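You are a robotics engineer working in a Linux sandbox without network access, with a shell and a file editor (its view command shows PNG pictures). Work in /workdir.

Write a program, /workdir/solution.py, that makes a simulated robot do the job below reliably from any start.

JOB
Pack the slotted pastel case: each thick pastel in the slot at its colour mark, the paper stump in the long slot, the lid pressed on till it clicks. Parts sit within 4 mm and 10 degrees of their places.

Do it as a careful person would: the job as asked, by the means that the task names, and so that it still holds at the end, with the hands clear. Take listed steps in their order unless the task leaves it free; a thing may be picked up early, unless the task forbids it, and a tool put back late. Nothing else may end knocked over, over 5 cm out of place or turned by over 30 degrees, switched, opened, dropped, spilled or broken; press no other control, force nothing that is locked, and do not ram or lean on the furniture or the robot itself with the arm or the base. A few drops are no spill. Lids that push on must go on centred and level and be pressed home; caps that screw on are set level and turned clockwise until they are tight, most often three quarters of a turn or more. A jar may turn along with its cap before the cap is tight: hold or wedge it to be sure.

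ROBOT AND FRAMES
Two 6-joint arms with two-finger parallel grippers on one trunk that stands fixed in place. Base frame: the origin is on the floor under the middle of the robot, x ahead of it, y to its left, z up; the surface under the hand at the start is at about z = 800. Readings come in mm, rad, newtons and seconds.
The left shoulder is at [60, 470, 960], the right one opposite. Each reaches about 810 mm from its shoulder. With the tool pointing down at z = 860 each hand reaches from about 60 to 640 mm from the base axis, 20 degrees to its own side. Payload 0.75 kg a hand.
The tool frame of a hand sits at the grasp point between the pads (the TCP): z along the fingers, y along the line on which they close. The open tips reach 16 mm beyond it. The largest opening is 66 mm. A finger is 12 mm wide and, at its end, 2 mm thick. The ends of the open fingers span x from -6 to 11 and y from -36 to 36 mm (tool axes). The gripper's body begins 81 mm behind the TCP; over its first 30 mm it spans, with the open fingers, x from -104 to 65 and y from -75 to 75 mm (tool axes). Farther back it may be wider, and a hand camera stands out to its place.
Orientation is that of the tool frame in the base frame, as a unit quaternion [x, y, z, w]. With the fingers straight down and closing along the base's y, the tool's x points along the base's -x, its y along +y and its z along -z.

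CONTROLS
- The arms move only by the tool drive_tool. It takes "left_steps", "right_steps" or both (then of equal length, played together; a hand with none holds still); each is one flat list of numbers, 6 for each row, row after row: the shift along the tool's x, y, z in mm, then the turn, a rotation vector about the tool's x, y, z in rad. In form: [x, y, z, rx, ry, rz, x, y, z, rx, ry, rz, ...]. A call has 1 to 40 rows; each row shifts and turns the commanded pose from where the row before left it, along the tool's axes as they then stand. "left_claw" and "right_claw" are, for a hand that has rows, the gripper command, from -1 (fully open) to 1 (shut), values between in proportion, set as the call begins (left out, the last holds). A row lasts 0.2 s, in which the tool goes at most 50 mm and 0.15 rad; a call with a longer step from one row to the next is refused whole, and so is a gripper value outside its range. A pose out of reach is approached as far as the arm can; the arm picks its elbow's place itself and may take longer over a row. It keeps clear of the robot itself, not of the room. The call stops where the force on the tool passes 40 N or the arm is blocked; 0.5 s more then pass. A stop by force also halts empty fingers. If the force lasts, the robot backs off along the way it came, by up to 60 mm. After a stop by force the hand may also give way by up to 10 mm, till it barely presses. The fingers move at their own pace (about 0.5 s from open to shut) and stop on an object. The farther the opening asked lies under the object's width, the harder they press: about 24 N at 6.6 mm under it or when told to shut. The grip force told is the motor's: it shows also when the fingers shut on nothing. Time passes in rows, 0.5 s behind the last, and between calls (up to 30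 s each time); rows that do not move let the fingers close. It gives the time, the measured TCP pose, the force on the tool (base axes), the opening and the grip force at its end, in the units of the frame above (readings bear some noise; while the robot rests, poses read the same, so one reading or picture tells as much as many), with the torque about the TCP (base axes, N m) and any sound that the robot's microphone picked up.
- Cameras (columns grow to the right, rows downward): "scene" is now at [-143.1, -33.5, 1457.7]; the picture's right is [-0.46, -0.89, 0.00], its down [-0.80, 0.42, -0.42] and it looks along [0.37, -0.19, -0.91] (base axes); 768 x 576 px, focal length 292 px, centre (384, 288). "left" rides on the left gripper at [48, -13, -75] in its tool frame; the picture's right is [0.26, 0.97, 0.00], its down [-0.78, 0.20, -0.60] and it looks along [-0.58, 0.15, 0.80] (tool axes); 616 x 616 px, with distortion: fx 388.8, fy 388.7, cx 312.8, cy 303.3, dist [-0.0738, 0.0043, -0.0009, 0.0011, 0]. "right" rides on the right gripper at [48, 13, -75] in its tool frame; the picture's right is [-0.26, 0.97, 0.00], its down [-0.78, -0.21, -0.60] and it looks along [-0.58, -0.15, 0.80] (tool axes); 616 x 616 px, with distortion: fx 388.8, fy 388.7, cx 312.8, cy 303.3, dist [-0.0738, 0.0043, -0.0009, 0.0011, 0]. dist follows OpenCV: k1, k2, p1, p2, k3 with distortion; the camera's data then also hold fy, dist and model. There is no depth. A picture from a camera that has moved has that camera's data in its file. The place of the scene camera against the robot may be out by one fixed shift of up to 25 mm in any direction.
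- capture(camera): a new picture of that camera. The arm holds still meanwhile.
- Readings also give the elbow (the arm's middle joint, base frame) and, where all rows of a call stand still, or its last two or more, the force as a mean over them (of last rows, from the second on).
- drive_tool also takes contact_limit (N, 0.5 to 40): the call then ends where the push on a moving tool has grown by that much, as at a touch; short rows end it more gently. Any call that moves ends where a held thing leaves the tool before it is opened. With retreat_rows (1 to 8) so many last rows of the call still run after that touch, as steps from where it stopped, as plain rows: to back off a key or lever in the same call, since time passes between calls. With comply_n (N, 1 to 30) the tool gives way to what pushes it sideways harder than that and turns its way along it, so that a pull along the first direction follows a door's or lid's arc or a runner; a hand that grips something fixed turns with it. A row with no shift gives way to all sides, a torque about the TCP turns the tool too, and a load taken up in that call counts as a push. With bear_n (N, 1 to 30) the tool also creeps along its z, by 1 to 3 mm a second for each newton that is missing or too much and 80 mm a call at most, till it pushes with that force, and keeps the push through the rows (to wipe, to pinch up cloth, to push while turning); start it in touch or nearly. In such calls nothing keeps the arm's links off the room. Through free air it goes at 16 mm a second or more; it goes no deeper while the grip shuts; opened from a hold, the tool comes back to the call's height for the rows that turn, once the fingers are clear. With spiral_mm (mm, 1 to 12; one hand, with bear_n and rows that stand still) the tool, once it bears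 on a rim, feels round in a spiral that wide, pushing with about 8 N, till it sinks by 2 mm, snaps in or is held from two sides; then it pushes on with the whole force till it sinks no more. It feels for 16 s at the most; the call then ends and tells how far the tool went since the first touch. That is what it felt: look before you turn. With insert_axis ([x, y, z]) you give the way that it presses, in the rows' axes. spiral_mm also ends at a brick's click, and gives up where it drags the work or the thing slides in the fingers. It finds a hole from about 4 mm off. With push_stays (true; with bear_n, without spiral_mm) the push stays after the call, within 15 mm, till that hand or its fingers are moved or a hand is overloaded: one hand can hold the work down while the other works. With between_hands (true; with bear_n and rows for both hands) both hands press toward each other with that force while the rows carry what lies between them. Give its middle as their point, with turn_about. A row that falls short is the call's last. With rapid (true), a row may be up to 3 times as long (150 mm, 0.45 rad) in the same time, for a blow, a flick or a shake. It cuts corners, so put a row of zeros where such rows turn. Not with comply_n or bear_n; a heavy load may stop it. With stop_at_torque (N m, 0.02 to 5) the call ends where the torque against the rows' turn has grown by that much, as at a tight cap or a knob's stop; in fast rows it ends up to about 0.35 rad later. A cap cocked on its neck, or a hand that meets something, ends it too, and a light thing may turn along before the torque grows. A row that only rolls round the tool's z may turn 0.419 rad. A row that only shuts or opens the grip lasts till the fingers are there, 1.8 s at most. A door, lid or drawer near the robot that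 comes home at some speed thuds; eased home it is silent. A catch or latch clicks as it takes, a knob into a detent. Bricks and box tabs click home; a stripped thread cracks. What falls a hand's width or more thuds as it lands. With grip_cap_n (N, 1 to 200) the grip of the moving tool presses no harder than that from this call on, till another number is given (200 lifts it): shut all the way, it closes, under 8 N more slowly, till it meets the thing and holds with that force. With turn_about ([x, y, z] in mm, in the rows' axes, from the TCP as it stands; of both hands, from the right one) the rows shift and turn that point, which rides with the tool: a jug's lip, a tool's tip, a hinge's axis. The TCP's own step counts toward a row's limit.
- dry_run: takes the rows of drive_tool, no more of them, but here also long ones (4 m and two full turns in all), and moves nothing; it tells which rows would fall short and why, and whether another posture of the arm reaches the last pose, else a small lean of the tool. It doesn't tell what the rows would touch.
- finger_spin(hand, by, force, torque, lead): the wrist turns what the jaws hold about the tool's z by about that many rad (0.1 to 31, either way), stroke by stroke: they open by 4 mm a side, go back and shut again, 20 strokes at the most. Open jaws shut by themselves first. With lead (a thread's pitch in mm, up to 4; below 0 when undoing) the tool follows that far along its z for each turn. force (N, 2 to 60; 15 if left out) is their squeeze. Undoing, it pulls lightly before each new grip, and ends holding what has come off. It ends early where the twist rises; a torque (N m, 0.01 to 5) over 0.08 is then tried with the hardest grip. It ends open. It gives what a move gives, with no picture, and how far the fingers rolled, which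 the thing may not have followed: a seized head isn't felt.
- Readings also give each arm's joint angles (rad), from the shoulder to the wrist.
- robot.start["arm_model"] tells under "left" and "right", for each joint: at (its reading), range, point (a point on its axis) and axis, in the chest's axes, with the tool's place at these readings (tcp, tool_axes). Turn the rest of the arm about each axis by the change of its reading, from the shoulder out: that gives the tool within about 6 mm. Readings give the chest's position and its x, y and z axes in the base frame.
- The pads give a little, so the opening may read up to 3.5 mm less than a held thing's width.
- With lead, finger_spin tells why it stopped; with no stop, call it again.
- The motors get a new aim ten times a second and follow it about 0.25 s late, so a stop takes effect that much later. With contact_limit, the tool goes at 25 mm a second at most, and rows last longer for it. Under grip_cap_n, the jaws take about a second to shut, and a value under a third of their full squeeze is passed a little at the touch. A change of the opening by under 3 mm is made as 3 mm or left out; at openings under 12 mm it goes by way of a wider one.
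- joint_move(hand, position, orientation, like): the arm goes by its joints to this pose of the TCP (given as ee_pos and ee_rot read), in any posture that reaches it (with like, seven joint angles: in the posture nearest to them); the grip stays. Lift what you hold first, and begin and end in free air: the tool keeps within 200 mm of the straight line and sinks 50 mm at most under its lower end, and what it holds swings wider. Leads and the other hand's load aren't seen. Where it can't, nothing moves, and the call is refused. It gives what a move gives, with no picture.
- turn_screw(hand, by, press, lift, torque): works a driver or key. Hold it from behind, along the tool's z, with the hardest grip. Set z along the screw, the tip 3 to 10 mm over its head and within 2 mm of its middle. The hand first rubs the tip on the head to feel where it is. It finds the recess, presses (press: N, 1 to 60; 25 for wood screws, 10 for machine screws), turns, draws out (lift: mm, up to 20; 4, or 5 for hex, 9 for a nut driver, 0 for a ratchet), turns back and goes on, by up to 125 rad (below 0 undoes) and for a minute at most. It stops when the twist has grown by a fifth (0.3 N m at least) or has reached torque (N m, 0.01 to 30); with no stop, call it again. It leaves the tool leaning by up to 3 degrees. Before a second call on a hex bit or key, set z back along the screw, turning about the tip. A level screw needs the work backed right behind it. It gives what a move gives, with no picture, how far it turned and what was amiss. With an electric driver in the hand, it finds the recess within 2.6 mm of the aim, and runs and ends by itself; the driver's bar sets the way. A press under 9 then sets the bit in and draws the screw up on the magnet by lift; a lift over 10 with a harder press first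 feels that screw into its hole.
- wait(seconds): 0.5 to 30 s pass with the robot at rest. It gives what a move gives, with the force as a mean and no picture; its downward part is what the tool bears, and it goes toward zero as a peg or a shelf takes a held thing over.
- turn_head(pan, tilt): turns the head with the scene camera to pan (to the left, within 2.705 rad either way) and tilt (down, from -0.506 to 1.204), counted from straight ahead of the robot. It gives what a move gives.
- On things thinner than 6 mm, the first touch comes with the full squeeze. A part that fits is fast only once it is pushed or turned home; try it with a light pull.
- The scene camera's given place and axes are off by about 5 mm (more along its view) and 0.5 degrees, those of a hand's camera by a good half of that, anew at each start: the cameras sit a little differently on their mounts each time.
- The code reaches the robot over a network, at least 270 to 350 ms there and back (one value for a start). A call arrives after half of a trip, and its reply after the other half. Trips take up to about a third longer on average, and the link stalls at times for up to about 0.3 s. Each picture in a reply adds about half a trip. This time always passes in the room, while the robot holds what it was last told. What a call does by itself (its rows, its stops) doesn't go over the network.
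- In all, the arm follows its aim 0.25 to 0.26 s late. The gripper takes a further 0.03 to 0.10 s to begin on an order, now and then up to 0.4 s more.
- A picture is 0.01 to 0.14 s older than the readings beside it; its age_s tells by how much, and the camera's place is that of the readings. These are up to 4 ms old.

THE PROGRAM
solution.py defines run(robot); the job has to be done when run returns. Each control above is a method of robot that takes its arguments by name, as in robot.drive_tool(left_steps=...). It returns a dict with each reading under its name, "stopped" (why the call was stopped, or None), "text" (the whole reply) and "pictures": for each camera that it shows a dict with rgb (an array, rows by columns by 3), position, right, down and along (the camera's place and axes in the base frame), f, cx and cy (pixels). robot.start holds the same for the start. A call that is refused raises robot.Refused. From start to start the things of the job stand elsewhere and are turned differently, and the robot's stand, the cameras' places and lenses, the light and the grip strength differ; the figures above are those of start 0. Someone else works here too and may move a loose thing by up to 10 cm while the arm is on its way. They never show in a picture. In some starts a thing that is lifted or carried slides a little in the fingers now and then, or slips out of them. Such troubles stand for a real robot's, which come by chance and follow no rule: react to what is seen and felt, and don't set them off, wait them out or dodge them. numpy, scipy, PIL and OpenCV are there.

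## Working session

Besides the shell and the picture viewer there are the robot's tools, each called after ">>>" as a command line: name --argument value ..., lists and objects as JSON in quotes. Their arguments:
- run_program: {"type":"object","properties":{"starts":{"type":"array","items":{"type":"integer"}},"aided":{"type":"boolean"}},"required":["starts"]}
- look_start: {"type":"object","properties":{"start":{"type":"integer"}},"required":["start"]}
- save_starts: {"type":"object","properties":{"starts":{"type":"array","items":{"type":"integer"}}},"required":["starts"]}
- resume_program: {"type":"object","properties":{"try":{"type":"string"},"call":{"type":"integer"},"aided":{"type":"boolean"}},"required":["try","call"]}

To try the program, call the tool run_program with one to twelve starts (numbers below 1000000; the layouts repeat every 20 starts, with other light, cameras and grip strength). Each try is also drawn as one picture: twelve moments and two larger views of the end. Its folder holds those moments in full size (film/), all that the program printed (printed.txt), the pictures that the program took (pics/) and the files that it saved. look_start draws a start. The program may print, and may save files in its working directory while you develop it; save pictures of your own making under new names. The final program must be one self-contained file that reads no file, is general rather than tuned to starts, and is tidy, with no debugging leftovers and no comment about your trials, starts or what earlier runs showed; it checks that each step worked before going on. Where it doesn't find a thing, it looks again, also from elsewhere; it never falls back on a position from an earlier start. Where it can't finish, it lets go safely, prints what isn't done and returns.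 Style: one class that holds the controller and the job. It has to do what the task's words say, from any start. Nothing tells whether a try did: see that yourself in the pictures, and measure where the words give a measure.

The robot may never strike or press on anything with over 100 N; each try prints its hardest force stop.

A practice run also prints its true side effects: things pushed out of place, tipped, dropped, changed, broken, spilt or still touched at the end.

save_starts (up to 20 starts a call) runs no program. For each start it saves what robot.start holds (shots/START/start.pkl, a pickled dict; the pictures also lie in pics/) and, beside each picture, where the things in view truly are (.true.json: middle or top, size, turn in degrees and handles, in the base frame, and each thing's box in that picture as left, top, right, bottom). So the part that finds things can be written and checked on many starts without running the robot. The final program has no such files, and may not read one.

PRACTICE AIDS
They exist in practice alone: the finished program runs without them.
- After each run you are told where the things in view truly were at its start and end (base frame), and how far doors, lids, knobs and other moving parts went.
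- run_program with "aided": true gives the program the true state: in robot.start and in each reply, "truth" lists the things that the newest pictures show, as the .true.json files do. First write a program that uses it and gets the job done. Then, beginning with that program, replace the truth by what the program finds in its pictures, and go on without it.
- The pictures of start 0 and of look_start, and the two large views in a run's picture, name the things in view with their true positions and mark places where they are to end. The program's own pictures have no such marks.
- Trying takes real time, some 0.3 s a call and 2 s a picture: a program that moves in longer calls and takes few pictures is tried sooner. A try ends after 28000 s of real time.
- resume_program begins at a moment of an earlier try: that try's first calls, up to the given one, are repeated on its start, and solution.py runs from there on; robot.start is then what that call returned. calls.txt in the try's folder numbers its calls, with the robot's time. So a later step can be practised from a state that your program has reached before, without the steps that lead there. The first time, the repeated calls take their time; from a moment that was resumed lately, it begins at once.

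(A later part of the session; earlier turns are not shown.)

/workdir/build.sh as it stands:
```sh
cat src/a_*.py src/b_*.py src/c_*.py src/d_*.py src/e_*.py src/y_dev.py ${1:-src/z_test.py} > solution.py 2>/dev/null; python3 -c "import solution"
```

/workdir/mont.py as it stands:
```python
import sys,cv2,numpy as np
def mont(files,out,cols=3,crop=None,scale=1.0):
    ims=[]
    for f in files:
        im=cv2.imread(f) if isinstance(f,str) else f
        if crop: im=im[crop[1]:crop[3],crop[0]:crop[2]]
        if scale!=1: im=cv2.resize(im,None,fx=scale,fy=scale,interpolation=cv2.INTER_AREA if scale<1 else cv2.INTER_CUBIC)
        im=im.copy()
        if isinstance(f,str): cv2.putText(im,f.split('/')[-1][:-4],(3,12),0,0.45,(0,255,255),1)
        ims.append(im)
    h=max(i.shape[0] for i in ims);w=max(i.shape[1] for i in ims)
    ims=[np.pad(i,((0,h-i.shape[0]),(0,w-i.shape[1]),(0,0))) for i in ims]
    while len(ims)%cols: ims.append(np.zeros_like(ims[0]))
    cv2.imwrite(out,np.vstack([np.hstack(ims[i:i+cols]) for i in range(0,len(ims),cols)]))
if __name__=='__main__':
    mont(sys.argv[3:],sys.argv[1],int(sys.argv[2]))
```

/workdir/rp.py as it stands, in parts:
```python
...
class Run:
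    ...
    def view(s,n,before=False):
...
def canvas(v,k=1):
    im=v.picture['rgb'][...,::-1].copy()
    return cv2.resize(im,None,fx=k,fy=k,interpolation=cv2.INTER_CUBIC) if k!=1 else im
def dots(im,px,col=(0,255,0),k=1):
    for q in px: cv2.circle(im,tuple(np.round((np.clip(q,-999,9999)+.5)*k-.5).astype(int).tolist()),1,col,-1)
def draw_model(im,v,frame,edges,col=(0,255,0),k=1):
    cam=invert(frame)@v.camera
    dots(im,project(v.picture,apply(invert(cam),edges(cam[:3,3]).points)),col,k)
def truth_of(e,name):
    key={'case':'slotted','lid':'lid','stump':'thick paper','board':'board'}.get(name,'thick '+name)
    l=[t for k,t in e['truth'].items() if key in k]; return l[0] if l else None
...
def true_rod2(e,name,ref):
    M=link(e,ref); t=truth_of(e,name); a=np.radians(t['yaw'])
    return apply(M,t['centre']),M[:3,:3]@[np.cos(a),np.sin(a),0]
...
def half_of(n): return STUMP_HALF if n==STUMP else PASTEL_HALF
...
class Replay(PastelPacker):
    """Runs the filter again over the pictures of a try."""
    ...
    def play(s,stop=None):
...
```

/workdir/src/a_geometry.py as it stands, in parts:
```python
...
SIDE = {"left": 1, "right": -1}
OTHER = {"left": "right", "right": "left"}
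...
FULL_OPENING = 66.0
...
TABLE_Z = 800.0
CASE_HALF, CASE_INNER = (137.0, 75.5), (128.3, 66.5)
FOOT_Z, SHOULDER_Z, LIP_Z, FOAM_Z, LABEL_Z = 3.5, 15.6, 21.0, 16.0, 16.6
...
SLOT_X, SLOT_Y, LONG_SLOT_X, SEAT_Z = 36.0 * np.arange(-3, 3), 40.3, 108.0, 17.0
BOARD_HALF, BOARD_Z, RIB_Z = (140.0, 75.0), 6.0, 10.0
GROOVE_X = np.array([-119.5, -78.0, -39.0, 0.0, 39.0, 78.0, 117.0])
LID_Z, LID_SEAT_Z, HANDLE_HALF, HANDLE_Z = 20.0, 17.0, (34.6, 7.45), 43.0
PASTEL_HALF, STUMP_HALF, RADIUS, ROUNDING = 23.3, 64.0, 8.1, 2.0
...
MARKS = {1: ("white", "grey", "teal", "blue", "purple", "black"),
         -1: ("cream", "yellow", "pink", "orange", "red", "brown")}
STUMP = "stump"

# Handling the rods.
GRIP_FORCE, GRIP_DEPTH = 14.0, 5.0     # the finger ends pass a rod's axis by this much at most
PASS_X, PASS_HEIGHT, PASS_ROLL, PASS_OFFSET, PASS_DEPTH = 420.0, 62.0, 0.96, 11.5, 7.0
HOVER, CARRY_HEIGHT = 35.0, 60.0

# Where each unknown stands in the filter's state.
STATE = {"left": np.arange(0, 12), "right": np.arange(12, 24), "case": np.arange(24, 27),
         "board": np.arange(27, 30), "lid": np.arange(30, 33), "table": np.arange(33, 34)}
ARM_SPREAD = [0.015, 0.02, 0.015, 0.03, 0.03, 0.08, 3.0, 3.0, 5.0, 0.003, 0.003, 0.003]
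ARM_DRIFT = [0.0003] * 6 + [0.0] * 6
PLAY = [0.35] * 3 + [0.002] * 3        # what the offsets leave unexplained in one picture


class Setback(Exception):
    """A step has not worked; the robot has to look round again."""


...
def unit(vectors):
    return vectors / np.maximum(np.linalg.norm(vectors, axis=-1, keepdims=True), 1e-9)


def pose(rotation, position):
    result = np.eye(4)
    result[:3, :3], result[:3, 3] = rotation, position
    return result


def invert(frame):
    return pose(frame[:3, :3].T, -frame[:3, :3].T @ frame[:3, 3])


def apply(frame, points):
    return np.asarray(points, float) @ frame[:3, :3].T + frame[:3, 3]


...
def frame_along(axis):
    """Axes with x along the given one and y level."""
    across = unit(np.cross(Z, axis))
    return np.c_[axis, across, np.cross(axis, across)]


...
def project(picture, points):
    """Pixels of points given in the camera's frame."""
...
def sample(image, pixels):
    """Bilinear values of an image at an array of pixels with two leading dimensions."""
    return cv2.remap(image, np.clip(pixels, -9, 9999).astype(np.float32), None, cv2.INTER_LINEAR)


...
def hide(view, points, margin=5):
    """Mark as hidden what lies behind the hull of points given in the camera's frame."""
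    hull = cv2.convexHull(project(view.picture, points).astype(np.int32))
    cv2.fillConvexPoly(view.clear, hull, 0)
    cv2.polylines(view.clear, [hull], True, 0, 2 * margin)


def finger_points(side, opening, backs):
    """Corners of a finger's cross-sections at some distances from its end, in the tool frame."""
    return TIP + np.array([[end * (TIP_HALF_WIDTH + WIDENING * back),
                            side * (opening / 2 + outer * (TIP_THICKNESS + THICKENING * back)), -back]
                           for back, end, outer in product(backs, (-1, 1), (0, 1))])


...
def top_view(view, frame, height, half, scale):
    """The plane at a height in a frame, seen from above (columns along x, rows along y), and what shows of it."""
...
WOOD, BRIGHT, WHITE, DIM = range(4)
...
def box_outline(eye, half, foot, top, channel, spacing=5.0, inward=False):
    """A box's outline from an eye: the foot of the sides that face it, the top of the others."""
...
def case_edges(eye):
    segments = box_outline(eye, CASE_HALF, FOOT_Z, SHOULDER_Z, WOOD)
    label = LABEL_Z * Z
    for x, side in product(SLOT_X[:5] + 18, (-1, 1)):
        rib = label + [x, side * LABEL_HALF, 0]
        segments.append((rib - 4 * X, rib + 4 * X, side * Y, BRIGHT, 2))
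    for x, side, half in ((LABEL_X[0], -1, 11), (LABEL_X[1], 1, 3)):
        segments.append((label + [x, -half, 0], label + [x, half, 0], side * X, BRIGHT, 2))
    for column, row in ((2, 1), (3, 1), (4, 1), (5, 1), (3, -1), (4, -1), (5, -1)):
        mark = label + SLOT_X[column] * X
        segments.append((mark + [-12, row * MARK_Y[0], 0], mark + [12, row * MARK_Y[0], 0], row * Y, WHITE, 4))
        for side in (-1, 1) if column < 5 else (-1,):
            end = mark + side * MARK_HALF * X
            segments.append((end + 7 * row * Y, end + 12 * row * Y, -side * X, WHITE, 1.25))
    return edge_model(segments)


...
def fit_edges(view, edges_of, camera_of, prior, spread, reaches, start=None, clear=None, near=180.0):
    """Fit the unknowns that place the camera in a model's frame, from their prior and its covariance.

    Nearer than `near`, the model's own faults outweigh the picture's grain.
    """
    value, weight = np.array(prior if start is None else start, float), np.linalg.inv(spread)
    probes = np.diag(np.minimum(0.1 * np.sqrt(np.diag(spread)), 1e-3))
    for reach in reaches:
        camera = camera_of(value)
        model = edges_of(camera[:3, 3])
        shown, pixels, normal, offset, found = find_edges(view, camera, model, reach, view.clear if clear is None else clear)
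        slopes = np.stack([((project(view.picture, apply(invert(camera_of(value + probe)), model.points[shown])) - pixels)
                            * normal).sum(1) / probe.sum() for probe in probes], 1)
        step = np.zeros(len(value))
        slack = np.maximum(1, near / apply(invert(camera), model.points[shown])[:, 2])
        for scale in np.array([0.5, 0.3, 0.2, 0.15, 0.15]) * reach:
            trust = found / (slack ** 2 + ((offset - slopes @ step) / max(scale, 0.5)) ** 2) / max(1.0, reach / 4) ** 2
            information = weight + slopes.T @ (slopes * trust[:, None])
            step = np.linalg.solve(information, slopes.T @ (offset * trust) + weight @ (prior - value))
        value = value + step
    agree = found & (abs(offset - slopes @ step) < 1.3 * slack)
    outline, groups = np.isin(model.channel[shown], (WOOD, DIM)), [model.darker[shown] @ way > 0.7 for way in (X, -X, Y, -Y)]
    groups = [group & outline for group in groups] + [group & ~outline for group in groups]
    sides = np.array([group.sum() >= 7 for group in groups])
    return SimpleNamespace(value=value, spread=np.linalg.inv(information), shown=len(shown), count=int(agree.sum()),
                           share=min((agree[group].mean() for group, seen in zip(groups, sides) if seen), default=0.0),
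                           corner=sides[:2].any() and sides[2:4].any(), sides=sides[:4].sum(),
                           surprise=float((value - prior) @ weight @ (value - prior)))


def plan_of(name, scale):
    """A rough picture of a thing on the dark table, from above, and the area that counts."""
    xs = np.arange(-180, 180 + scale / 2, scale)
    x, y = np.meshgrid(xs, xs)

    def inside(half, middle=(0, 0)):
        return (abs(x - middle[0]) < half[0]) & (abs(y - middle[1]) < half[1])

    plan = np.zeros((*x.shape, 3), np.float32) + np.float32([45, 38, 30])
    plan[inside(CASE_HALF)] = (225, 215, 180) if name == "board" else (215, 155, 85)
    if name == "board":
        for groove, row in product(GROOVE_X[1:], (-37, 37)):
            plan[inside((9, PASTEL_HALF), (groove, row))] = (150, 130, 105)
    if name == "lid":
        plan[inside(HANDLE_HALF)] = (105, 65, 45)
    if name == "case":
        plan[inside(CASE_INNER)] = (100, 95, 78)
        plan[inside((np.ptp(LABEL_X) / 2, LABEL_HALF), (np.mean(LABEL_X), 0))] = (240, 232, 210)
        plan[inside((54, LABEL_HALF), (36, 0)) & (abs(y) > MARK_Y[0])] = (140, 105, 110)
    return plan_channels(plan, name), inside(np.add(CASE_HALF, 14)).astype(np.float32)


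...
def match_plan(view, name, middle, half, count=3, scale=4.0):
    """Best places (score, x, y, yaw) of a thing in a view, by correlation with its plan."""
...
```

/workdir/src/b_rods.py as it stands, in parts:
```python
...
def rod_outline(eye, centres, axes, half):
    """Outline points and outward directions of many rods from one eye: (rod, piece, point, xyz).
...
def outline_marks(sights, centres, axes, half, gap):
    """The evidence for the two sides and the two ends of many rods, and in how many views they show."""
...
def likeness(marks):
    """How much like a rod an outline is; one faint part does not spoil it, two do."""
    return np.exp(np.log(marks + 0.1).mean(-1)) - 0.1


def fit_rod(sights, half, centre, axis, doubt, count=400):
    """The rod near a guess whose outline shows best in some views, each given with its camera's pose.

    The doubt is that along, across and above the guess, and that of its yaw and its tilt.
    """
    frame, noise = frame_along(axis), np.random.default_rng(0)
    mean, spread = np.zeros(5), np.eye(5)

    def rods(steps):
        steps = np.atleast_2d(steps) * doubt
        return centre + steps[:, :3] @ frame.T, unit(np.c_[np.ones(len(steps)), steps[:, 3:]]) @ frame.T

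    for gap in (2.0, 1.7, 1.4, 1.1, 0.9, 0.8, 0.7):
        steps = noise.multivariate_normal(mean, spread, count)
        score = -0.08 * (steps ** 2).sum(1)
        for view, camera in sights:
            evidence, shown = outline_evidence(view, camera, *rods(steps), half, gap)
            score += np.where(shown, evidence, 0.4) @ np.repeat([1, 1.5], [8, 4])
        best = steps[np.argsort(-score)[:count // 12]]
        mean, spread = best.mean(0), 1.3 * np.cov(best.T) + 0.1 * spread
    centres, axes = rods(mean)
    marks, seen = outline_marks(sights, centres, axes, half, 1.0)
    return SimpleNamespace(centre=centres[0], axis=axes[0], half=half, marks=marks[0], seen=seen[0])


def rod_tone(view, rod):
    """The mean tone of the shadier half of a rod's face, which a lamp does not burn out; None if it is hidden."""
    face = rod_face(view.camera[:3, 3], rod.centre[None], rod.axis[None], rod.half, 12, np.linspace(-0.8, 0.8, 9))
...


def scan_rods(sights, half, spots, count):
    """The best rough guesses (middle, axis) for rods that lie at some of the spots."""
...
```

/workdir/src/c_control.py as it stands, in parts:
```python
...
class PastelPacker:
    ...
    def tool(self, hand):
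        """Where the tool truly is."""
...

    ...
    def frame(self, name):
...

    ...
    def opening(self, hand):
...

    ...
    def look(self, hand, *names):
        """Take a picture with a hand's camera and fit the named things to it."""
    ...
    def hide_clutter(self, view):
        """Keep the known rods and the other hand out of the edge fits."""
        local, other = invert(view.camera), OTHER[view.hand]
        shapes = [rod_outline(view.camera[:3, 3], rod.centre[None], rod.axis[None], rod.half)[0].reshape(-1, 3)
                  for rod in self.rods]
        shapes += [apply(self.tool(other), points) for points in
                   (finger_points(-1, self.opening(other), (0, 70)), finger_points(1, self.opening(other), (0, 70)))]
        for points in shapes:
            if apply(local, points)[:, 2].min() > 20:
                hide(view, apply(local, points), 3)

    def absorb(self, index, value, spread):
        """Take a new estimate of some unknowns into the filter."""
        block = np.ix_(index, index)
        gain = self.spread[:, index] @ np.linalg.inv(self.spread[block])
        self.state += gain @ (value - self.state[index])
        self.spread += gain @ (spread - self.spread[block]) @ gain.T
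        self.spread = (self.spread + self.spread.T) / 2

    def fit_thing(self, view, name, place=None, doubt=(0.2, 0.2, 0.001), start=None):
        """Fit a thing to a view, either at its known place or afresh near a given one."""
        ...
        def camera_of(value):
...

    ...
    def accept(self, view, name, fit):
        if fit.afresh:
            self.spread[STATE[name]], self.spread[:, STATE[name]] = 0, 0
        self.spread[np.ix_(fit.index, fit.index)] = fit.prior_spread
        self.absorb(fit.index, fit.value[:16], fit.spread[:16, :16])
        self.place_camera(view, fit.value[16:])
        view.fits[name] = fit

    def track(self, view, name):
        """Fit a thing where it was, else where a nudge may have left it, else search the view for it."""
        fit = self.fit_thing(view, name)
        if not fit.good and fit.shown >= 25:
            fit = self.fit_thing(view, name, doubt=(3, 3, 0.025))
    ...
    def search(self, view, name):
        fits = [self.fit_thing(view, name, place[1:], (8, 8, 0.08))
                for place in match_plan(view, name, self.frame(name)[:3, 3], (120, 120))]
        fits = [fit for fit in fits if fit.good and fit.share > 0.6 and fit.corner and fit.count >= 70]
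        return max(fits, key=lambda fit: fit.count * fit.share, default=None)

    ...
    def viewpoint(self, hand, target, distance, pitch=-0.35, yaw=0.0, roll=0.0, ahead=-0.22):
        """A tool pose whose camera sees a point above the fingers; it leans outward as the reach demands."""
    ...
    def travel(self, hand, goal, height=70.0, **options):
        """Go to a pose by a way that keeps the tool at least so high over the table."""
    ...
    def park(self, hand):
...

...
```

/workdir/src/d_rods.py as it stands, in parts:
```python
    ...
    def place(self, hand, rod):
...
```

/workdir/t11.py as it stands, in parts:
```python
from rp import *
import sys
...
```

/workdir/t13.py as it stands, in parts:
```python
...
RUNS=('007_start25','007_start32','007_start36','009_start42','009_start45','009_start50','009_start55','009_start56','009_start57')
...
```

```bash
cd /workdir && python3 - <<'E'
a=open('src/a_geometry.py').read()
a=a.replace("CASE_HALF, CASE_INNER = (137.0, 75.5), (128.3, 66.5)","CASE_HALF, LIP_HALF, CASE_INNER = (137.0, 75.5), (130.9, 69.2), (128.3, 66.5)")
a=a.replace("""    segments = box_outline(eye, CASE_HALF, FOOT_Z, SHOULDER_Z, WOOD)
    label =""","""    def spread(segment):
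        return (segment[0] - eye) @ segment[2] / (eye[2] - segment[0][2])

    segments = [max(pair, key=spread) for pair in zip(box_outline(eye, CASE_HALF, FOOT_Z, SHOULDER_Z, WOOD),
                                                      box_outline(eye, LIP_HALF, LIP_Z, LIP_Z, WOOD))]
    label =""")
open('src/a_geometry.py','w').write(a)
c=open('src/c_control.py').read()
c=c.replace("""        fits = [fit for fit in fits if fit.good and fit.share > 0.6 and fit.corner and fit.count >= 70]
        return max(fits, key=lambda fit: fit.count * fit.share, default=None)""","""        fits = [fit for fit in fits if fit.good and fit.corner and fit.count >= 70
                and (fit.share > 0.6 or fit.count > 0.94 * fit.shown)]
        return max(fits, key=lambda fit: fit.count ** 2 / fit.shown, default=None)""")
open('src/c_control.py','w').write(c)
E
./build.sh src/z_aided.py; cat > /tmp/q.py <<'E'
from rp import *
np.set_printoptions(precision=2)
class R(Replay):
    def search(s,view,name):
        if s.k==5:
            p=match_plan(view, name, s.frame(name)[:3, 3], (120, 120))[0]; f=s.fit_thing(view,name,p[1:],(8,8,.08))
            print(f.value[:12]/ARM_SPREAD,s.state[12:24]/ARM_SPREAD,np.sqrt(np.diag(s.spread))[12:24]/ARM_SPREAD,f.value[15:]-[800,0,0,0,0,0,0],[ (e['n'],e['names']) for e in s.r.log[:4]])
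        return super().search(view,name)
R('007_start36',5).play()
E
PYTHONPATH=. python3 /tmp/q.py; OMP_NUM_THREADS=1 timeout 550 python3 t11.py
```

```text
009_start50 table 799.2 nofit 1 survey [-0.4  0.4 -0. ] inspect [-0.  -0.3  0.5]
    aim n12 rms [0.3 0.4 0.3] max [0.5 1.2 0.7]
    grip n23 rms [0.2 0.7 0.2] max [0.7 2.3 0.5]
    pass n22 rms [0.6 0.5 0.2] max [2.7 2.1 0.8]
    seat n12 rms [0.2 0.3 0.2] max [0.3 0.6 0.5]
009_start55 table 797.6 nofit 3 survey [-0.6 -0.2 -0.3] inspect [ 0.4 -0.4  0. ]
    aim n13 rms [0.5 1.3 0.3] max [0.9 4.1 0.4]
    grip n21 rms [0.2 0.4 0.2] max [0.5 1.1 0.4]
    pass n16 rms [0.2 0.3 0.1] max [0.8 1.1 0.2]
    seat n13 rms [0.1 0.4 0.1] max [0.2 0.9 0.2]
009_start56 table 796.6 nofit 4 survey [ 0.6 -0.2 -0.4] inspect [ 0.6 -0.  -0.4]
    aim n11 rms [0.5 0.2 0.3] max [1.4 0.3 0.6]
    grip n22 rms [0.3 0.4 0.3] max [0.7 1.  0.6]
    pass n16 rms [0.3 0.2 0.1] max [0.8 0.4 0.3]
    seat n13 rms [0.2 0.6 0.2] max [0.5 1.8 0.4]
009_start57 table 797.8 nofit 2 survey [-0.1 -0.4 -0.2] inspect [ 0.5 -0.1 -0.4]
    aim n11 rms [0.3 0.5 0.2] max [0.5 1.1 0.3]
    grip n23 rms [0.2 0.4 0.3] max [0.4 1.2 0.9]
    pass n20 rms [0.1 0.3 0.2] max [0.5 0.6 0.3]
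    seat n13 rms [1.3 1.  0.2] max [4.6 3.2 0.3]
009_start42 table 798.6 nofit 3 survey [ 0.  -0.4 -0.8]
    aim n2 rms [0.2 0.3 0.3] max [0.2 0.4 0.3]
    grip n5 rms [0.2 0.2 0.3] max [0.3 0.3 0.4]
    pass n2 rms [0.3 0.1 0.1] max [0.4 0.1 0.2]
    seat n2 rms [0.2 0.2 0.1] max [0.2 0.3 0.1]
009_start45 table 797.3 nofit 14 survey [ 0.5 -0.6 -1.4]
    aim n9 rms [0.5 0.6 0.5] max [1.1 1.2 0.9]
    grip n14 rms [0.2 1.1 0.4] max [0.4 3.9 0.8]
    seat n7 rms [0.3 0.7 0.3] max [0.7 1.7 0.5]Traceback (most recent call last):
  File "/tmp/q.py", line 1, in <module>
    from rp import *
  File "/workdir/rp.py", line 1, in <module>
    import pickle,json,glob,os,sys,cv2,numpy as np
ModuleNotFoundError: No module named 'cv2'
```

```bash
cd /workdir && cp /tmp/q.py q.py && python3 q.py
```

```text
[ 0.3   0.44 -1.47 -0.56  0.74 -0.57  0.23 -0.21 -0.05 -1.22 -1.22  0.16] [ 0.93 -0.57 -0.16 -1.26  0.82  0.05  0.1  -0.13 -0.04 -0.21 -0.07  0.24] [0.74 0.41 0.89 0.28 0.39 0.62 0.11 0.09 0.05 0.93 0.97 0.53] [-1.72  0.28 -0.2   1.23 -0.    0.    0.  ] [(2, ()), (4, ()), (5, ('case',)), (6, ('case',))]
not found {'case', 'right'}
```

```bash
cd /workdir && cat > q.py <<'E'
from rp import *
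np.set_printoptions(precision=2)
ims=[]
class R(Replay):
    def search(s,view,name):
        for p in match_plan(view, name, s.frame(name)[:3, 3], (120, 120)):
            f=s.fit_thing(view,name,p[1:],(8,8,.08)); print(s.k,f.good,f.count,f.shown,round(f.share,2),round(f.surprise),f.value[12:16])
        return super().search(view,name)
    def accept(s,view,name,fit):
        super().accept(view,name,fit); print('accept',s.k,fit.count,fit.shown,fit.surprise,fit.value[:12]/ARM_SPREAD,fit.value[12:])
        im=canvas(view,1.5); draw_model(im,view,s.frame('case'),case_edges,k=1.5); ims.append(im[:700])
r=R('007_start36',7).play(); print(truth_of(r.r.log[1],'case'),truth_of(r.r.log[2],'case'))
mont(ims[:2],'/tmp/m.png',2)
E
python3 q.py
```

```text
4 True 243 273 0.44 3 [536.09 -46.37  -1.48 800.09]
4 True 221 265 0.65 6 [531.82 -52.5    1.65 799.46]
4 False 199 270 0.25 2 [531.41 -15.33   1.63 799.57]
accept 4 221 265 5.85085131439092 [ 0.93 -0.57 -0.16 -1.26  0.82  0.05  0.1  -0.13 -0.04 -0.21 -0.07  0.24] [531.82 -52.5    1.65 799.46   0.     0.02  -0.01   0.    -0.     0.  ]
5 False 258 258 1.0 66 [533.6  -47.23  -1.46 798.28]
5 False 114 228 0.06 34 [528.75   9.25   1.68 798.83]
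5 False 226 250 0.67 55 [532.42 -47.3    1.69 798.36]
6 False 240 241 0.97 45 [532.36 -45.84  -1.44 798.41]
6 False 174 213 0.0 26 [534.83 -80.41  -1.45 798.67]
6 False 228 243 0.65 42 [531.65 -45.15   1.7  798.44]
accept 7 201 231 11.762094931559421 [ 0.79 -0.65  0.55 -1.19  0.42 -0.21  0.13 -0.1  -0.05  0.07 -0.29  0.11] [529.05 -44.73   1.69 798.26  -0.06  -0.21   0.12   0.    -0.     0.  ]
not found {'right', 'case'}
{'name': 'slotted pastel case', 'centre': [534.0, -44.0, 810.0], 'size': [274.0, 151.0, 21.0], 'yaw': -83.0, 'tilt': 0, 'foot_top_z': [800.0, 821.0]} {'name': 'slotted pastel case', 'centre': [534.0, -44.0, 810.0], 'size': [274.0, 151.0, 21.0], 'yaw': -83.0, 'tilt': 0, 'foot_top_z': [800.0, 821.0]}
```

```bash
cd /workdir && python3 - <<'E'
a=open('src/a_geometry.py').read()
a=a.replace('''def plan_of(name, scale):''','''def label_runs_right(view, camera):
    """Whether the case, seen by a camera placed in its frame, has its pale marks at the end where they belong."""
    pale = np.array(list(product(SLOT_X[:3], (-9.5, 9.5), [LABEL_Z])))[:, None] + np.outer((-8, 0, 8), X)
    pixels = project(view.picture, apply(invert(camera), np.stack([pale, pale * [-1, 1, 1]]).reshape(2, -1, 3)))
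    shown, (first, last) = (sample(view.clear, pixels) > 0.99).all(0), sample(view.tones, pixels)[..., 0]
    return shown.sum() >= 4 and np.median((first - last)[shown]) > 0.1


def plan_of(name, scale):''')
a=a.replace("""    return SimpleNamespace(value=value, spread=np.linalg.inv(information), shown=len(shown), count=int(agree.sum()),
""","""    return SimpleNamespace(value=value, spread=np.linalg.inv(information), camera=camera_of(value),
                           shown=len(shown), count=int(agree.sum()),
""")
open('src/a_geometry.py','w').write(a)
c=open('src/c_control.py').read()
c=c.replace("""        fits = [fit for fit in fits if fit.good and fit.corner and fit.count >= 70
                and (fit.share > 0.6 or fit.count > 0.94 * fit.shown)]
""","""        fits = [fit for fit in fits if fit.good and fit.corner and fit.count >= 70
                and (fit.share > 0.6 or fit.count > 0.88 * fit.shown)
                and (name != "case" or label_runs_right(view, fit.camera))]
""")
open('src/c_control.py','w').write(c)
E
./build.sh src/z_aided.py; sed -i "s/im=canvas(view,1.5); draw_model.*/im=canvas(view,1.5); cam=fit.camera; sh,px,nm,off,found=find_edges(view,cam,case_edges(cam[:3,3]),6,view.clear); ok=found\&(abs(off)<1.3); dots(im,px[ok],(0,255,0),1.5); dots(im,px[~ok],(0,0,255),1.5); ims.append(im[:600])/" q.py; python3 q.py
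```

```text
4 True 243 273 0.44 3 [536.09 -46.37  -1.48 800.09]
4 True 221 265 0.65 6 [531.82 -52.5    1.65 799.46]
4 False 199 270 0.25 2 [531.41 -15.33   1.63 799.57]
accept 4 243 273 3.412360597677084 [ 0.66 -0.08  0.   -0.98 -0.17 -0.21  0.08 -0.13 -0.04 -0.27  0.09  0.3 ] [536.09 -46.37  -1.48 800.09   0.01   0.     0.     0.    -0.    -0.  ]
accept 5 255 255 1.7037955666733073 [ 0.37  0.05 -0.23 -0.72  0.08 -0.69  0.13 -0.13 -0.04 -0.27 -0.29  0.19] [534.88 -45.58  -1.45 799.95   0.08   0.06   0.09   0.     0.     0.  ]
accept 6 241 241 0.7558359176538136 [ 0.36  0.03 -0.1  -0.74 -0.01 -0.68  0.16 -0.12 -0.04 -0.17 -0.58  0.08] [534.99 -45.51  -1.45 799.56  -0.06  -0.07  -0.02   0.    -0.     0.  ]
accept 7 231 241 1.0634380917206523 [ 0.37  0.06 -0.11 -0.73 -0.   -0.64  0.16 -0.14 -0.04 -0.41 -0.62  0.13] [534.87 -45.65  -1.45 799.35  -0.07   0.03   0.06  -0.     0.     0.  ]
not found {'right', 'case'}
{'name': 'slotted pastel case', 'centre': [534.0, -44.0, 810.0], 'size': [274.0, 151.0, 21.0], 'yaw': -83.0, 'tilt': 0, 'foot_top_z': [800.0, 821.0]} {'name': 'slotted pastel case', 'centre': [534.0, -44.0, 810.0], 'size': [274.0, 151.0, 21.0], 'yaw': -83.0, 'tilt': 0, 'foot_top_z': [800.0, 821.0]}
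```

View /tmp/m.png

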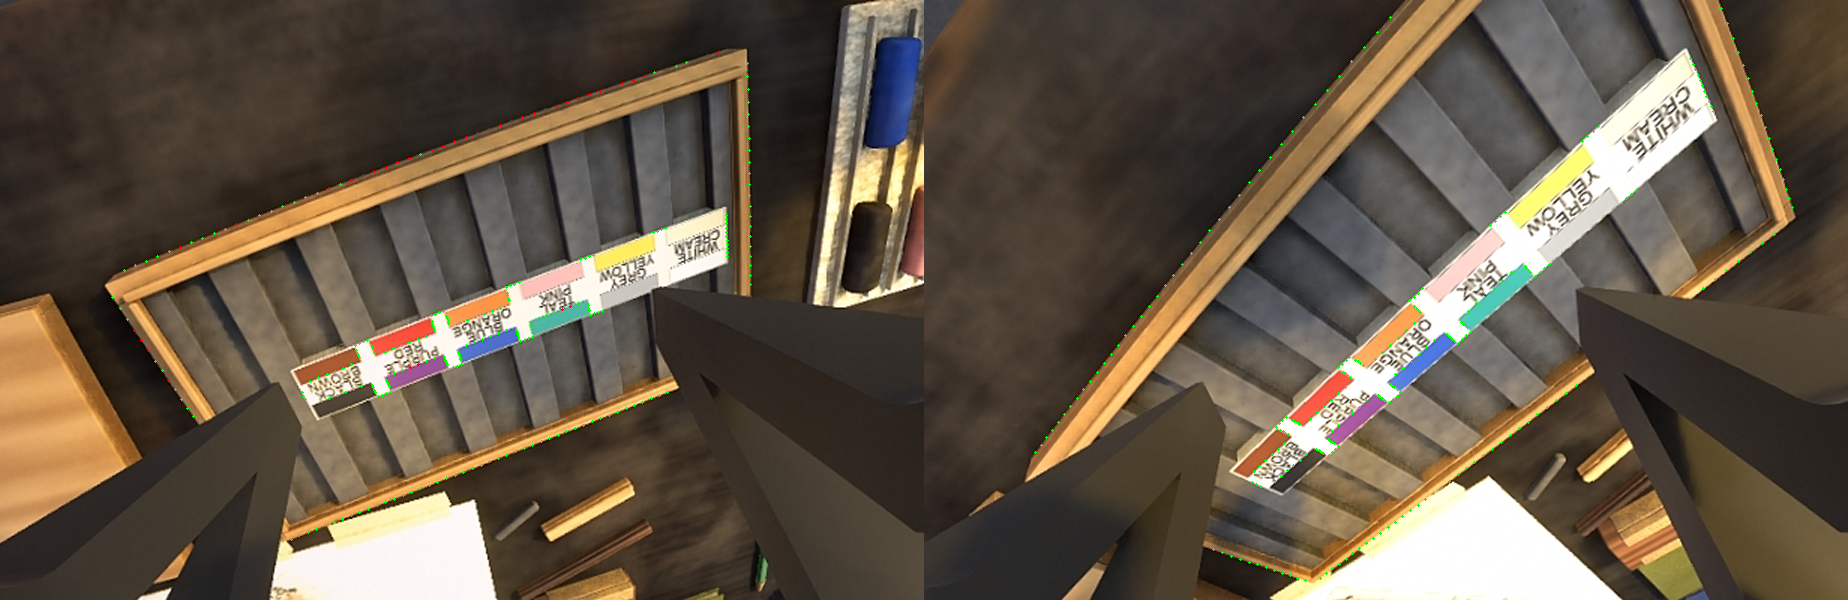

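```bash
cd /workdir && cat > q.py <<'E'
from rp import *
np.set_printoptions(precision=2)
C=pickle.load(open('/tmp/C.pkl','rb'))
for run in ('007_start32','009_start42','009_start57','009_start45','007_start25'):
    L=[o for o in C if o['run']==run and o['half']<30 and o['col'] is not None]
    b=max([o for o in L if o['true']=='black'],key=lambda o:likeness(o['marks']))
    print(run,'true',b['c'][:2].round(),b['marks'],b['seen'].round(1),b['col'])
    for o in sorted([o for o in L if not o['true'] and o['col'][0]<b['col'][0]+.45 and np.linalg.norm(o['c']-b['c'])>15],key=lambda o:-likeness(o['marks']))[:3]: print('      ',o['c'][:2].round(),o['marks'],o['seen'].round(1),o['col'])
E
python3 q.py
```

```text
007_start32 true [133.  89.] [0.35 0.35 0.46 0.1 ] [3. 3. 3. 3.] [3.94 0.22 0.52]
       [164.  61.] [0.15 0.2  0.61 0.78] [3.  2.8 2.5 3. ] [3.76 0.23 0.44]
       [163.  46.] [0.12 0.13 0.62 0.71] [2.  3.  2.5 3. ] [3.79 0.25 0.5 ]
       [-39. -53.] [0.43 0.28 0.48 0.15] [2.5 3.2 2.  3. ] [4.33 1.64 0.62]
009_start42 true [166. -14.] [0.34 0.33 0.24 0.35] [2. 2. 2. 2.] [3.78 0.11 0.2 ]
       [-106. -125.] [0.14 0.21 0.59 0.58] [1. 1. 1. 1.] [4.14 0.04 0.01]
       [132. -34.] [0.32 0.67 0.22 0.16] [2. 2. 2. 2.] [ 4.2   0.01 -0.08]
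       [  40. -140.] [0.16 0.11 0.6  0.57] [1.2 1.5 2.  1. ] [4.17 0.05 0.03]
009_start57 true [122.  83.] [0.4  0.27 0.34 0.23] [3. 3. 3. 3.] [ 3.64 -0.03 -0.06]
       [ 127. -123.] [0.27 0.38 0.41 0.27] [1. 1. 1. 1.] [ 3.76 -0.06 -0.15]
       [164. -26.] [0.16 0.35 0.17 0.76] [1.5 2.  0.5 2. ] [4.01 0.21 0.44]
       [  76. -133.] [0.19 0.09 0.48 0.6 ] [1. 1. 1. 1.] [ 3.89 -0.02 -0.05]
009_start45 true [117.  37.] [0.41 0.37 0.42 0.53] [3.8 2.8 2.  3.5] [ 3.59 -0.02 -0.01]
       [164. -60.] [0.21 0.33 0.49 0.66] [1. 1. 1. 1.] [3.91 0.24 0.55]
       [165.  12.] [0.32 0.14 0.45 0.73] [2. 2. 2. 2.] [3.67 0.11 0.23]
       [ 109. -138.] [0.27 0.36 0.4  0.43] [1. 1. 1. 1.] [ 3.75 -0.04 -0.06]
007_start25 true [116.  36.] [0.57 0.38 0.4  0.53] [3.8 2.5 2.  3. ] [ 3.67 -0.04 -0.05]
       [164.   9.] [0.34 0.14 0.63 0.76] [2. 2. 1. 2.] [3.68 0.1  0.17]
       [165.  13.] [0.27 0.15 0.62 0.74] [2. 2. 1. 2.] [3.71 0.09 0.14]
       [ 108. -141.] [0.32 0.3  0.47 0.37] [1. 1. 1. 1.] [ 3.79 -0.05 -0.11]
```

```bash
cd /workdir && python3 - <<'E'
a=open('src/a_geometry.py').read()
a=a.replace('''STUMP = "stump"
''','''STUMP = "stump"
NAMES = MARKS[1] + MARKS[-1] + (STUMP,)

# Places where a rod can lie along y: the thing, and the rod's middle in its frame.
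SLOTS = {name: ("case", (x, row * SLOT_Y, SEAT_Z)) for row in MARKS for name, x in zip(MARKS[row], SLOT_X)}
SLOTS[STUMP] = ("case", (LONG_SLOT_X, 0.0, SEAT_Z))
GROOVES = [("board", (x, y, GROOVE_Z)) for x in GROOVE_X for y in (-37.0, 37.0, 0.0)]

# Colours as lightness and two hues (see `tones`), each against the board's.
TONES = {"white": (0.16, -0.03, -0.19), "grey": (-0.10, -0.03, -0.17), "teal": (-0.52, -1.45, -0.1),
         "blue": (-0.59, -0.64, -1.1), "purple": (-0.61, 0.65, -1.15), "black": (-1.26, 0.0, -0.1),
         "cream": (0.08, 0.01, 0.04), "yellow": (-0.24, 0.09, 1.29), "pink": (-0.10, 0.5, -0.23),
         "orange": (-0.3, 0.53, 0.52), "red": (-0.79, 1.69, 0.1), "brown": (-0.94, 0.7, 0.4), STUMP: (0.0, 0.0, 0.0)}
FOAM_TONE = (0.0, 0.0, 0.0)
BOARD_SAMPLES = np.array(list(product(np.arange(-134, 135, 4), np.arange(-70, 71, 4), [BOARD_Z])))
FOAM_SAMPLES = np.array([(rib + x, row * y, FOAM_Z) for rib, x, row, y
                         in product(SLOT_X + 18, (-3, 0, 3), MARKS, np.arange(22, 59, 4))])
''')
a=a.replace("BOARD_HALF, BOARD_Z, RIB_Z = (140.0, 75.0), 6.0, 10.0","BOARD_HALF, BOARD_Z, RIB_Z, GROOVE_Z = (140.0, 75.0), 6.0, 10.0, 14.0")
open('src/a_geometry.py','w').write(a)

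b=open('src/b_rods.py').read()
b=b.replace('''    centres, axes = rods(mean)
    marks, seen = outline_marks(sights, centres, axes, half, 1.0)
    return SimpleNamespace(centre=centres[0], axis=axes[0], half=half, marks=marks[0], seen=seen[0])
''','''    centres, axes = rods(mean)
    marks, seen = outline_marks(sights, centres, axes, half, 1.0)
    return SimpleNamespace(centre=centres[0], axis=axes[0], half=half, marks=marks[0], seen=seen[0],
                           likeness=likeness(marks[0]), name=None, tone=None, support=None, examined=False)
''')
b=b.replace('''    """How much like a rod an outline is; one faint part does not spoil it, two do."""
    return np.exp(np.log(marks + 0.1).mean(-1)) - 0.1
''','''    """How much like a rod an outline is; one faint part does not spoil it, two do, and the sides count most."""
    return np.exp(np.log(marks + 0.1) @ [0.32, 0.32, 0.18, 0.18]) - 0.1
''')
b+='''

def sights_of(views):
    return [(view, view.camera) for view in views]


def hide_rods(view, rods):
    for rod in rods:
        outline = rod_outline(view.camera[:3, 3], rod.centre[None], rod.axis[None], rod.half)[0]
        hide(view, apply(invert(view.camera), outline.reshape(-1, 3)), 3)


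def rod_distance(one, other):
    """How near the axes of two rods come to each other."""
    first, second = (rod.centre + np.outer(np.linspace(-1, 1, 15) * (rod.half - RADIUS), rod.axis) for rod in (one, other))
    return np.linalg.norm(first[:, None] - second, axis=2).min()


def half_length(name):
    return STUMP_HALF if name == STUMP else PASTEL_HALF


def colour_misfit(tone, name):
    """How far a tone lies from a rod's colour, in units of its usual scatter."""
    colour = np.array(TONES[name])
    return np.linalg.norm((tone - colour) / ([0.07, 0.04, 0.04] + 0.12 * abs(colour) + 0.07 * np.linalg.norm(colour)))


def merit(rod, name):
    """How likely it is, on a log scale, that something seen is the named rod rather than none."""
    if rod.tone is None or rod.half != half_length(name):
        return -99.0
    return (rod.likeness - 0.2) / 0.03 - 4 * np.log1p(colour_misfit(rod.tone, name) ** 2 / 6)


def name_rods(seen, names, settled):
    """Choose among things seen, apart from the settled rods, the ones that fit the names best."""
    kept = []
    for rod in sorted(seen, key=lambda rod: -max(merit(rod, name) + 3 * (name == STUMP) for name in NAMES)):
        if all(rod_distance(rod, other) > 12 for other in kept + settled):
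            kept.append(rod)
    merits = np.array([[max(merit(rod, name), 0) for name in names] for rod in kept]).reshape(len(kept), len(names))
    chosen = [pair for pair in zip(*linear_sum_assignment(merits, maximize=True)) if merits[pair] > 0]
    for row, column in chosen:
        kept[row].name = names[column]
    return [kept[row] for row, _ in chosen]
'''
open('src/b_rods.py','w').write(b)

c=open('src/c_control.py').read()
old=c[c.index('        local, other = invert(view.camera), OTHER[view.hand]'):c.index('    def absorb')]
c=c.replace(old,'''        hide_rods(view, self.rods)
        other = OTHER[view.hand]
        for side in (-1, 1):
            points = apply(invert(view.camera) @ self.tool(other), finger_points(side, self.opening(other), (0, 70)))
            if points[:, 2].min() > 20:
                hide(view, points, 3)

''')
c=c.replace('''        view.fits[name] = fit
''','''        view.fits[name] = fit
        for rod in self.rods:
            if rod.support:
                frame = self.frame(rod.support)
                rod.centre, rod.axis = apply(frame, rod.local_centre), frame[:3, :3] @ rod.local_axis
''')
open('src/c_control.py','w').write(c)
E
cat > src/c_stock.py <<'E'

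    # ------------------------------------------------------------ finding the rods

    def over(self, name, points, half, middle=0.0, margin=0.0):
        """Which points lie over a rectangle on a thing."""
        local = apply(invert(self.frame(name)), points)
        return (abs(local[..., 0] - middle) < half[0] + margin) & (abs(local[..., 1]) < half[1] + margin)

    def lay(self, rod, centre, axis):
        """Note where a rod lies and on what, so that it follows when that is found to have moved."""
        rod.centre, rod.axis, rod.support = centre, axis, None
        for name, half in (("board", BOARD_HALF), ("case", CASE_HALF)):
            if self.over(name, centre, half):
                local = invert(self.frame(name))
                rod.support, rod.local_centre, rod.local_axis = name, apply(local, centre), local[:3, :3] @ axis

    def berth(self, place, half=PASTEL_HALF):
        """A rod as it would lie in a slot or groove."""
        frame = self.frame(place[0])
        return SimpleNamespace(centre=apply(frame, place[1]), axis=frame[:3, 1], half=half)

    def vacant(self, place, rod):
        berth = self.berth(place, rod.half)
        return all(rod_distance(berth, other) > 2 * RADIUS + 2 for other in self.rods if other is not rod)

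    def lies_in(self, place, rod, tolerance=1.0):
        berth = self.berth(place)
        frame = frame_along(berth.axis)
        errors = np.r_[(rod.centre - berth.centre) @ frame, rod.half * (rod.axis @ frame)[1:]]
        return (abs(errors) < tolerance * np.array([4.5, 4.0, 3.0, 4.0, 2.5])).all()

    def tone(self, views, rod):
        """A rod's colour against the board or the foam near it, which share its light."""
        points = np.vstack([apply(self.frame("board"), BOARD_SAMPLES), apply(self.frame("case"), FOAM_SAMPLES)])
        known = np.repeat([(0, 0, 0), FOAM_TONE], [len(BOARD_SAMPLES), len(FOAM_SAMPLES)], 0)
        order, found = np.argsort(np.linalg.norm(points - rod.centre, axis=1)), []
        for view in views:
            pixels, face = project(view.picture, apply(invert(view.camera), points))[None], rod_tone(view, rod)
            nearest = order[sample(view.clear, pixels)[0, order] > 0.99][:120]
            if face is not None and len(nearest) > 20:
                found.append(face - (sample(view.tones, pixels)[0] - known)[nearest].mean(0))
        return np.mean(found, 0) if found else None

    def gaze(self, hand, target, distance, yaw=0.0, roll=0.0):
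        self.travel(hand, self.viewpoint(hand, target, distance, -0.1, yaw, roll, ahead=-0.35), opening=FULL_OPENING)
        return self.look(hand, "board", "case")

    def spots_near(self, middle, step):
        """Where the middle of a rod may be that lies near a point."""
        spots = np.array(list(product(np.arange(-165, 166, step), np.arange(-215, 216, step), [0.0]))) + middle * [1, 1, 0]
        levels = [GROOVE_Z * self.over("board", spots, BOARD_HALF), (FOAM_Z + 6) * self.over("case", spots, CASE_HALF),
                  (LID_Z + RADIUS) * self.over("lid", spots, CASE_HALF)]
        return spots + np.outer(self.table + np.maximum(np.max(levels, 0), RADIUS), Z)

    def pick_out(self, views, middle):
        """Everything in some views that looks like a rod."""
        sights, seen = sights_of(views), []
        for half, step, count in ((PASTEL_HALF, 3, 50), (STUMP_HALF, 4, 8)):
            for centre, axis in scan_rods(sights, half, self.spots_near(middle, step), count):
                height = 4.0 if self.over("case", centre, CASE_HALF) else 1.5
                seen.append(fit_rod(sights, half, centre, axis, (half / 8, 2, height, 2.4 / half, 0.7 * height / half), 150))
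        for view in views:
            hide_rods(view, [rod for rod in seen if rod.likeness > 0.42])
        for rod in seen:
            rod.tone = self.tone(views, rod)
        return seen

    def survey(self, hand, middle, yaw):
        self.park(OTHER[hand])
        stations = ((-75, -100), (25, -100), (110, -100), (110, 80), (25, 80), (-75, 80))
        return [self.gaze(hand, middle + [x, y * SIDE[hand], 10], 250, yaw) for x, y in stations]
E
./build.sh src/z_aided.py
cat > t27.py <<'E'
# survey + tones on replays
from rp import *
from t13 import RUNS
def one(name):
    r=Run(name); last=max(e['n'] for e in r.log if e['tag']==('survey',))
    s=Replay(name,last).play(); vs=[v for v in s.out if v.e['tag']==('survey',)]; e=dict(vs[-1].e,state=s.state)
    seen=s.pick_out(vs,s.frame('board')[:3,3]); T={n:true_rod2(e,n,'board') for n in NAMES}
    for o in seen:
        tn=[n for n in NAMES if half_of(n)==o.half and np.linalg.norm((T[n][0]-o.centre)[:2])<5 and abs(T[n][1]@o.axis)>.98]
        o.true=tn[0] if tn else None; o.c=apply(invert(s.frame('board')),o.centre); o.err=(o.centre-T[tn[0]][0])@frame_along(o.axis) if tn else None
    foam=[]
    for v in vs:
        g=lambda P: (lambda px:sample(v.tones,px)[0][sample(v.clear,px)[0]>.99])(project(v.picture,apply(invert(v.camera),P))[None])
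        f=g(apply(s.frame('case'),FOAM_SAMPLES)); B=apply(s.frame('board'),BOARD_SAMPLES[BOARD_SAMPLES[:,0]>40]); b=g(B)
        if len(f)>30 and len(b)>100: foam.append(f.mean(0)-b.mean(0))
    return name,seen,np.mean(foam,0)
if __name__=='__main__':
    from multiprocessing import Pool
    cv2.setNumThreads(1); pickle.dump(Pool(2).map(one,RUNS),open('/tmp/S.pkl','wb'))
E
cat > t28.py <<'E'
from rp import *
np.set_printoptions(precision=2)
S_=pickle.load(open('/tmp/S.pkl','rb')); D={n:[] for n in NAMES}; E=[]
for run,seen,foam in S_:
    ch=name_rods(seen,NAMES,[]); bad=[(o.name,o.true,o.c[:2].round().tolist(),round(float(o.likeness),2)) for o in ch if o.name!=o.true]
    print(run,len(ch),'bad',bad,'weak',[(o.name,round(float(o.likeness),2),round(float(merit(o,o.name)),1)) for o in sorted(ch,key=lambda o:merit(o,o.name))[:2]],foam)
    for n in NAMES:
        L=[o for o in seen if o.true==n and o.tone is not None]
        if L: o=max(L,key=lambda o:o.likeness); D[n].append(o.tone); E.append(o.err)
for n in NAMES: print(n,len(D[n]),np.mean(D[n],0),np.std(D[n],0),round(max(colour_misfit(t,n) for t in D[n]),1))
print(np.std(E,0),np.abs(E).max(0))
E
OMP_NUM_THREADS=1 timeout 550 python3 t27.py && python3 t28.py
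```

```text
007_start25 13 bad [('stump', None, [-38.0, -69.0], 0.42)] weak [('orange', 0.59, 6.5), ('stump', 0.42, 6.9)] [-0.3   0.09  0.03]
007_start32 13 bad [('stump', None, [-94.0, 29.0], 0.47), ('black', None, [198.0, -68.0], 0.41)] weak [('black', 0.41, 2.3), ('stump', 0.47, 6.3)] [-0.73 -0.1  -0.34]
007_start36 13 bad [] weak [('stump', 0.4, 5.6), ('black', 0.51, 8.4)] [-0.56  0.03 -0.11]
009_start42 13 bad [('orange', None, [201.0, -86.0], 0.49), ('stump', None, [-129.0, 10.0], 0.35)] weak [('stump', 0.35, 3.6), ('black', 0.34, 4.6)] [-0.3   0.12  0.1 ]
009_start45 13 bad [('orange', None, [206.0, -59.0], 0.5), ('stump', None, [-38.0, -69.0], 0.42), ('black', None, [215.0, -26.0], 0.49)] weak [('stump', 0.42, 4.8), ('black', 0.49, 7.1)] [-0.09  0.11  0.09]
009_start50 13 bad [] weak [('stump', 0.42, 4.8), ('black', 0.48, 7.9)] [-0.37 -0.04 -0.24]
009_start55 13 bad [] weak [('stump', 0.44, 3.5), ('black', 0.49, 9.2)] [-0.4   0.01 -0.15]
009_start56 13 bad [('stump', None, [-78.0, -71.0], 0.52)] weak [('orange', 0.55, 6.7), ('grey', 0.48, 7.7)] [-0.52 -0.01 -0.17]
009_start57 13 bad [('stump', None, [-125.0, -0.0], 0.43), ('black', None, [197.0, 17.0], 0.53)] weak [('stump', 0.43, 5.7), ('black', 0.53, 8.3)] [-0.07  0.09  0.09]
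white 9 [ 0.19 -0.04 -0.19] [0.05 0.02 0.05] 1.4
grey 9 [-0.15 -0.03 -0.17] [0.04 0.04 0.07] 2.1
teal 9 [-0.55 -1.38 -0.06] [0.04 0.07 0.08] 1.3
blue 9 [-0.64 -0.6  -1.14] [0.12 0.05 0.07] 1.1
purple 9 [-0.69  0.66 -1.17] [0.05 0.04 0.06] 0.8
black 9 [-1.15  0.05 -0.09] [0.19 0.08 0.15] 2.2
cream 9 [0.09 0.01 0.05] [0.04 0.01 0.03] 1.4
yellow 9 [-0.25  0.09  1.3 ] [0.09 0.02 0.23] 1.5
pink 9 [-0.09  0.5  -0.21] [0.06 0.06 0.03] 1.4
orange 9 [-0.52  0.85  0.91] [0.07 0.08 0.14] 5.1
red 9 [-0.86  1.7   0.1 ] [0.03 0.04 0.09] 0.8
brown 9 [-1.03  0.68  0.37] [0.07 0.04 0.09] 1.0
stump 7 [-0.15  0.03 -0.11] [0.16 0.03 0.04] 5.6
[1.03 0.71 1.1 ] [3.   2.28 3.01]
```

```bash
cd /workdir && cat > t29.py <<'E'
from rp import *
np.set_printoptions(precision=2)
S_=pickle.load(open('/tmp/S.pkl','rb')); rows=[]
for run,seen,foam in S_:
    if run not in sys.argv[1:]: continue
    r=Run(run); last=max(e['n'] for e in r.log if e['tag']==('survey',))
    s=Replay(run,last).play(); vs=[v for v in s.out if v.e['tag']==('survey',)]; e=dict(vs[-1].e,state=s.state)
    bad=[o for o in name_rods(seen,NAMES,[]) if o.name!=o.true]
    t=fit_rod(sights_of(vs),STUMP_HALF,*true_rod2(e,'stump','board'),(1,.7,.7,.01,.01)); t.name='true'
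    for o in bad+[t]:
        print(run,o.name,o.marks,o.seen.round(1),o.tone,round(o.centre[2]-s.table,1)); ims=[]
        for v in sorted(vs,key=lambda v:-outline_marks(sights_of([v]),o.centre[None],o.axis[None],o.half,1)[1].sum())[:2]:
            up=unit(np.cross(np.cross(o.axis,v.camera[:3,3]-o.centre),o.axis)); F=pose(np.c_[o.axis,np.cross(up,o.axis),up],o.centre)
            im,_=top_view(v,F,0,(75,20),.33); im=np.clip(im[...,::-1],0,255).astype(np.uint8).copy()
            P=apply(invert(F),rod_outline(v.camera[:3,3],o.centre[None],o.axis[None],o.half)[0].reshape(-1,3)); dots(im,(P[:,:2]+[75,20])/.33); cv2.putText(im,run[-2:]+o.name,(3,12),0,.5,(0,255,255)); ims.append(im)
        rows.append(np.hstack(ims))
mont(rows,'/tmp/m.png',2)
E
OMP_NUM_THREADS=1 timeout 550 python3 t29.py 007_start32 009_start42 009_start45 009_start56 009_start57
```

```text
007_start32 stump [0.56 0.58 0.31 0.36] [3.2 3.  3.  2. ] [-0.06  0.03  0.09] 9.0
007_start32 black [0.66 0.34 0.14 0.62] [1. 1. 1. 1.] [-0.83  0.25  0.3 ] 24.5
007_start32 true [0.22 0.73 0.62 0.58] [2. 2. 2. 2.] None 13.7
009_start42 orange [0.55 0.57 0.66 0.2 ] [0.8 1.  1.  0. ] [-0.38  0.44  0.83] 18.1
009_start42 stump [0.7  0.15 0.38 0.34] [2.  2.2 2.  2. ] [ 0.08 -0.02 -0.05] 13.6
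009_start42 true [0.25 0.71 0.59 0.55] [2.2 2.2 2.5 2. ] None 13.6
009_start45 orange [0.68 0.46 0.23 0.68] [1. 1. 1. 1.] [-0.58  0.4   0.6 ] 23.4
009_start45 stump [0.63 0.39 0.33 0.29] [2. 2. 2. 2.] [ 0.02 -0.05 -0.08] 13.2
009_start45 black [0.32 0.6  0.64 0.56] [0.8 0.8 1.  1. ] [-0.56  0.03 -0.03] 18.9
009_start45 true [0.29 0.68 0.54 0.54] [2.2 2.2 2.5 2. ] None 13.1
009_start56 stump [0.68 0.46 0.45 0.48] [1.8 1.8 2.  1. ] [ 0.07 -0.01 -0.02] 18.4
009_start56 true [0.19 0.69 0.59 0.55] [2. 2. 2. 2.] None 13.7
009_start57 stump [0.39 0.36 0.58 0.53] [2.5 2.5 2.  3. ] [ 0.05 -0.01 -0.07] 13.3
009_start57 black [0.55 0.44 0.56 0.65] [1.  1.2 1.  1. ] [-0.6   0.05  0.05] 23.3
009_start57 true [0.11 0.73 0.64 0.58] [2.5 2.5 2.  3. ] None 13.5
```

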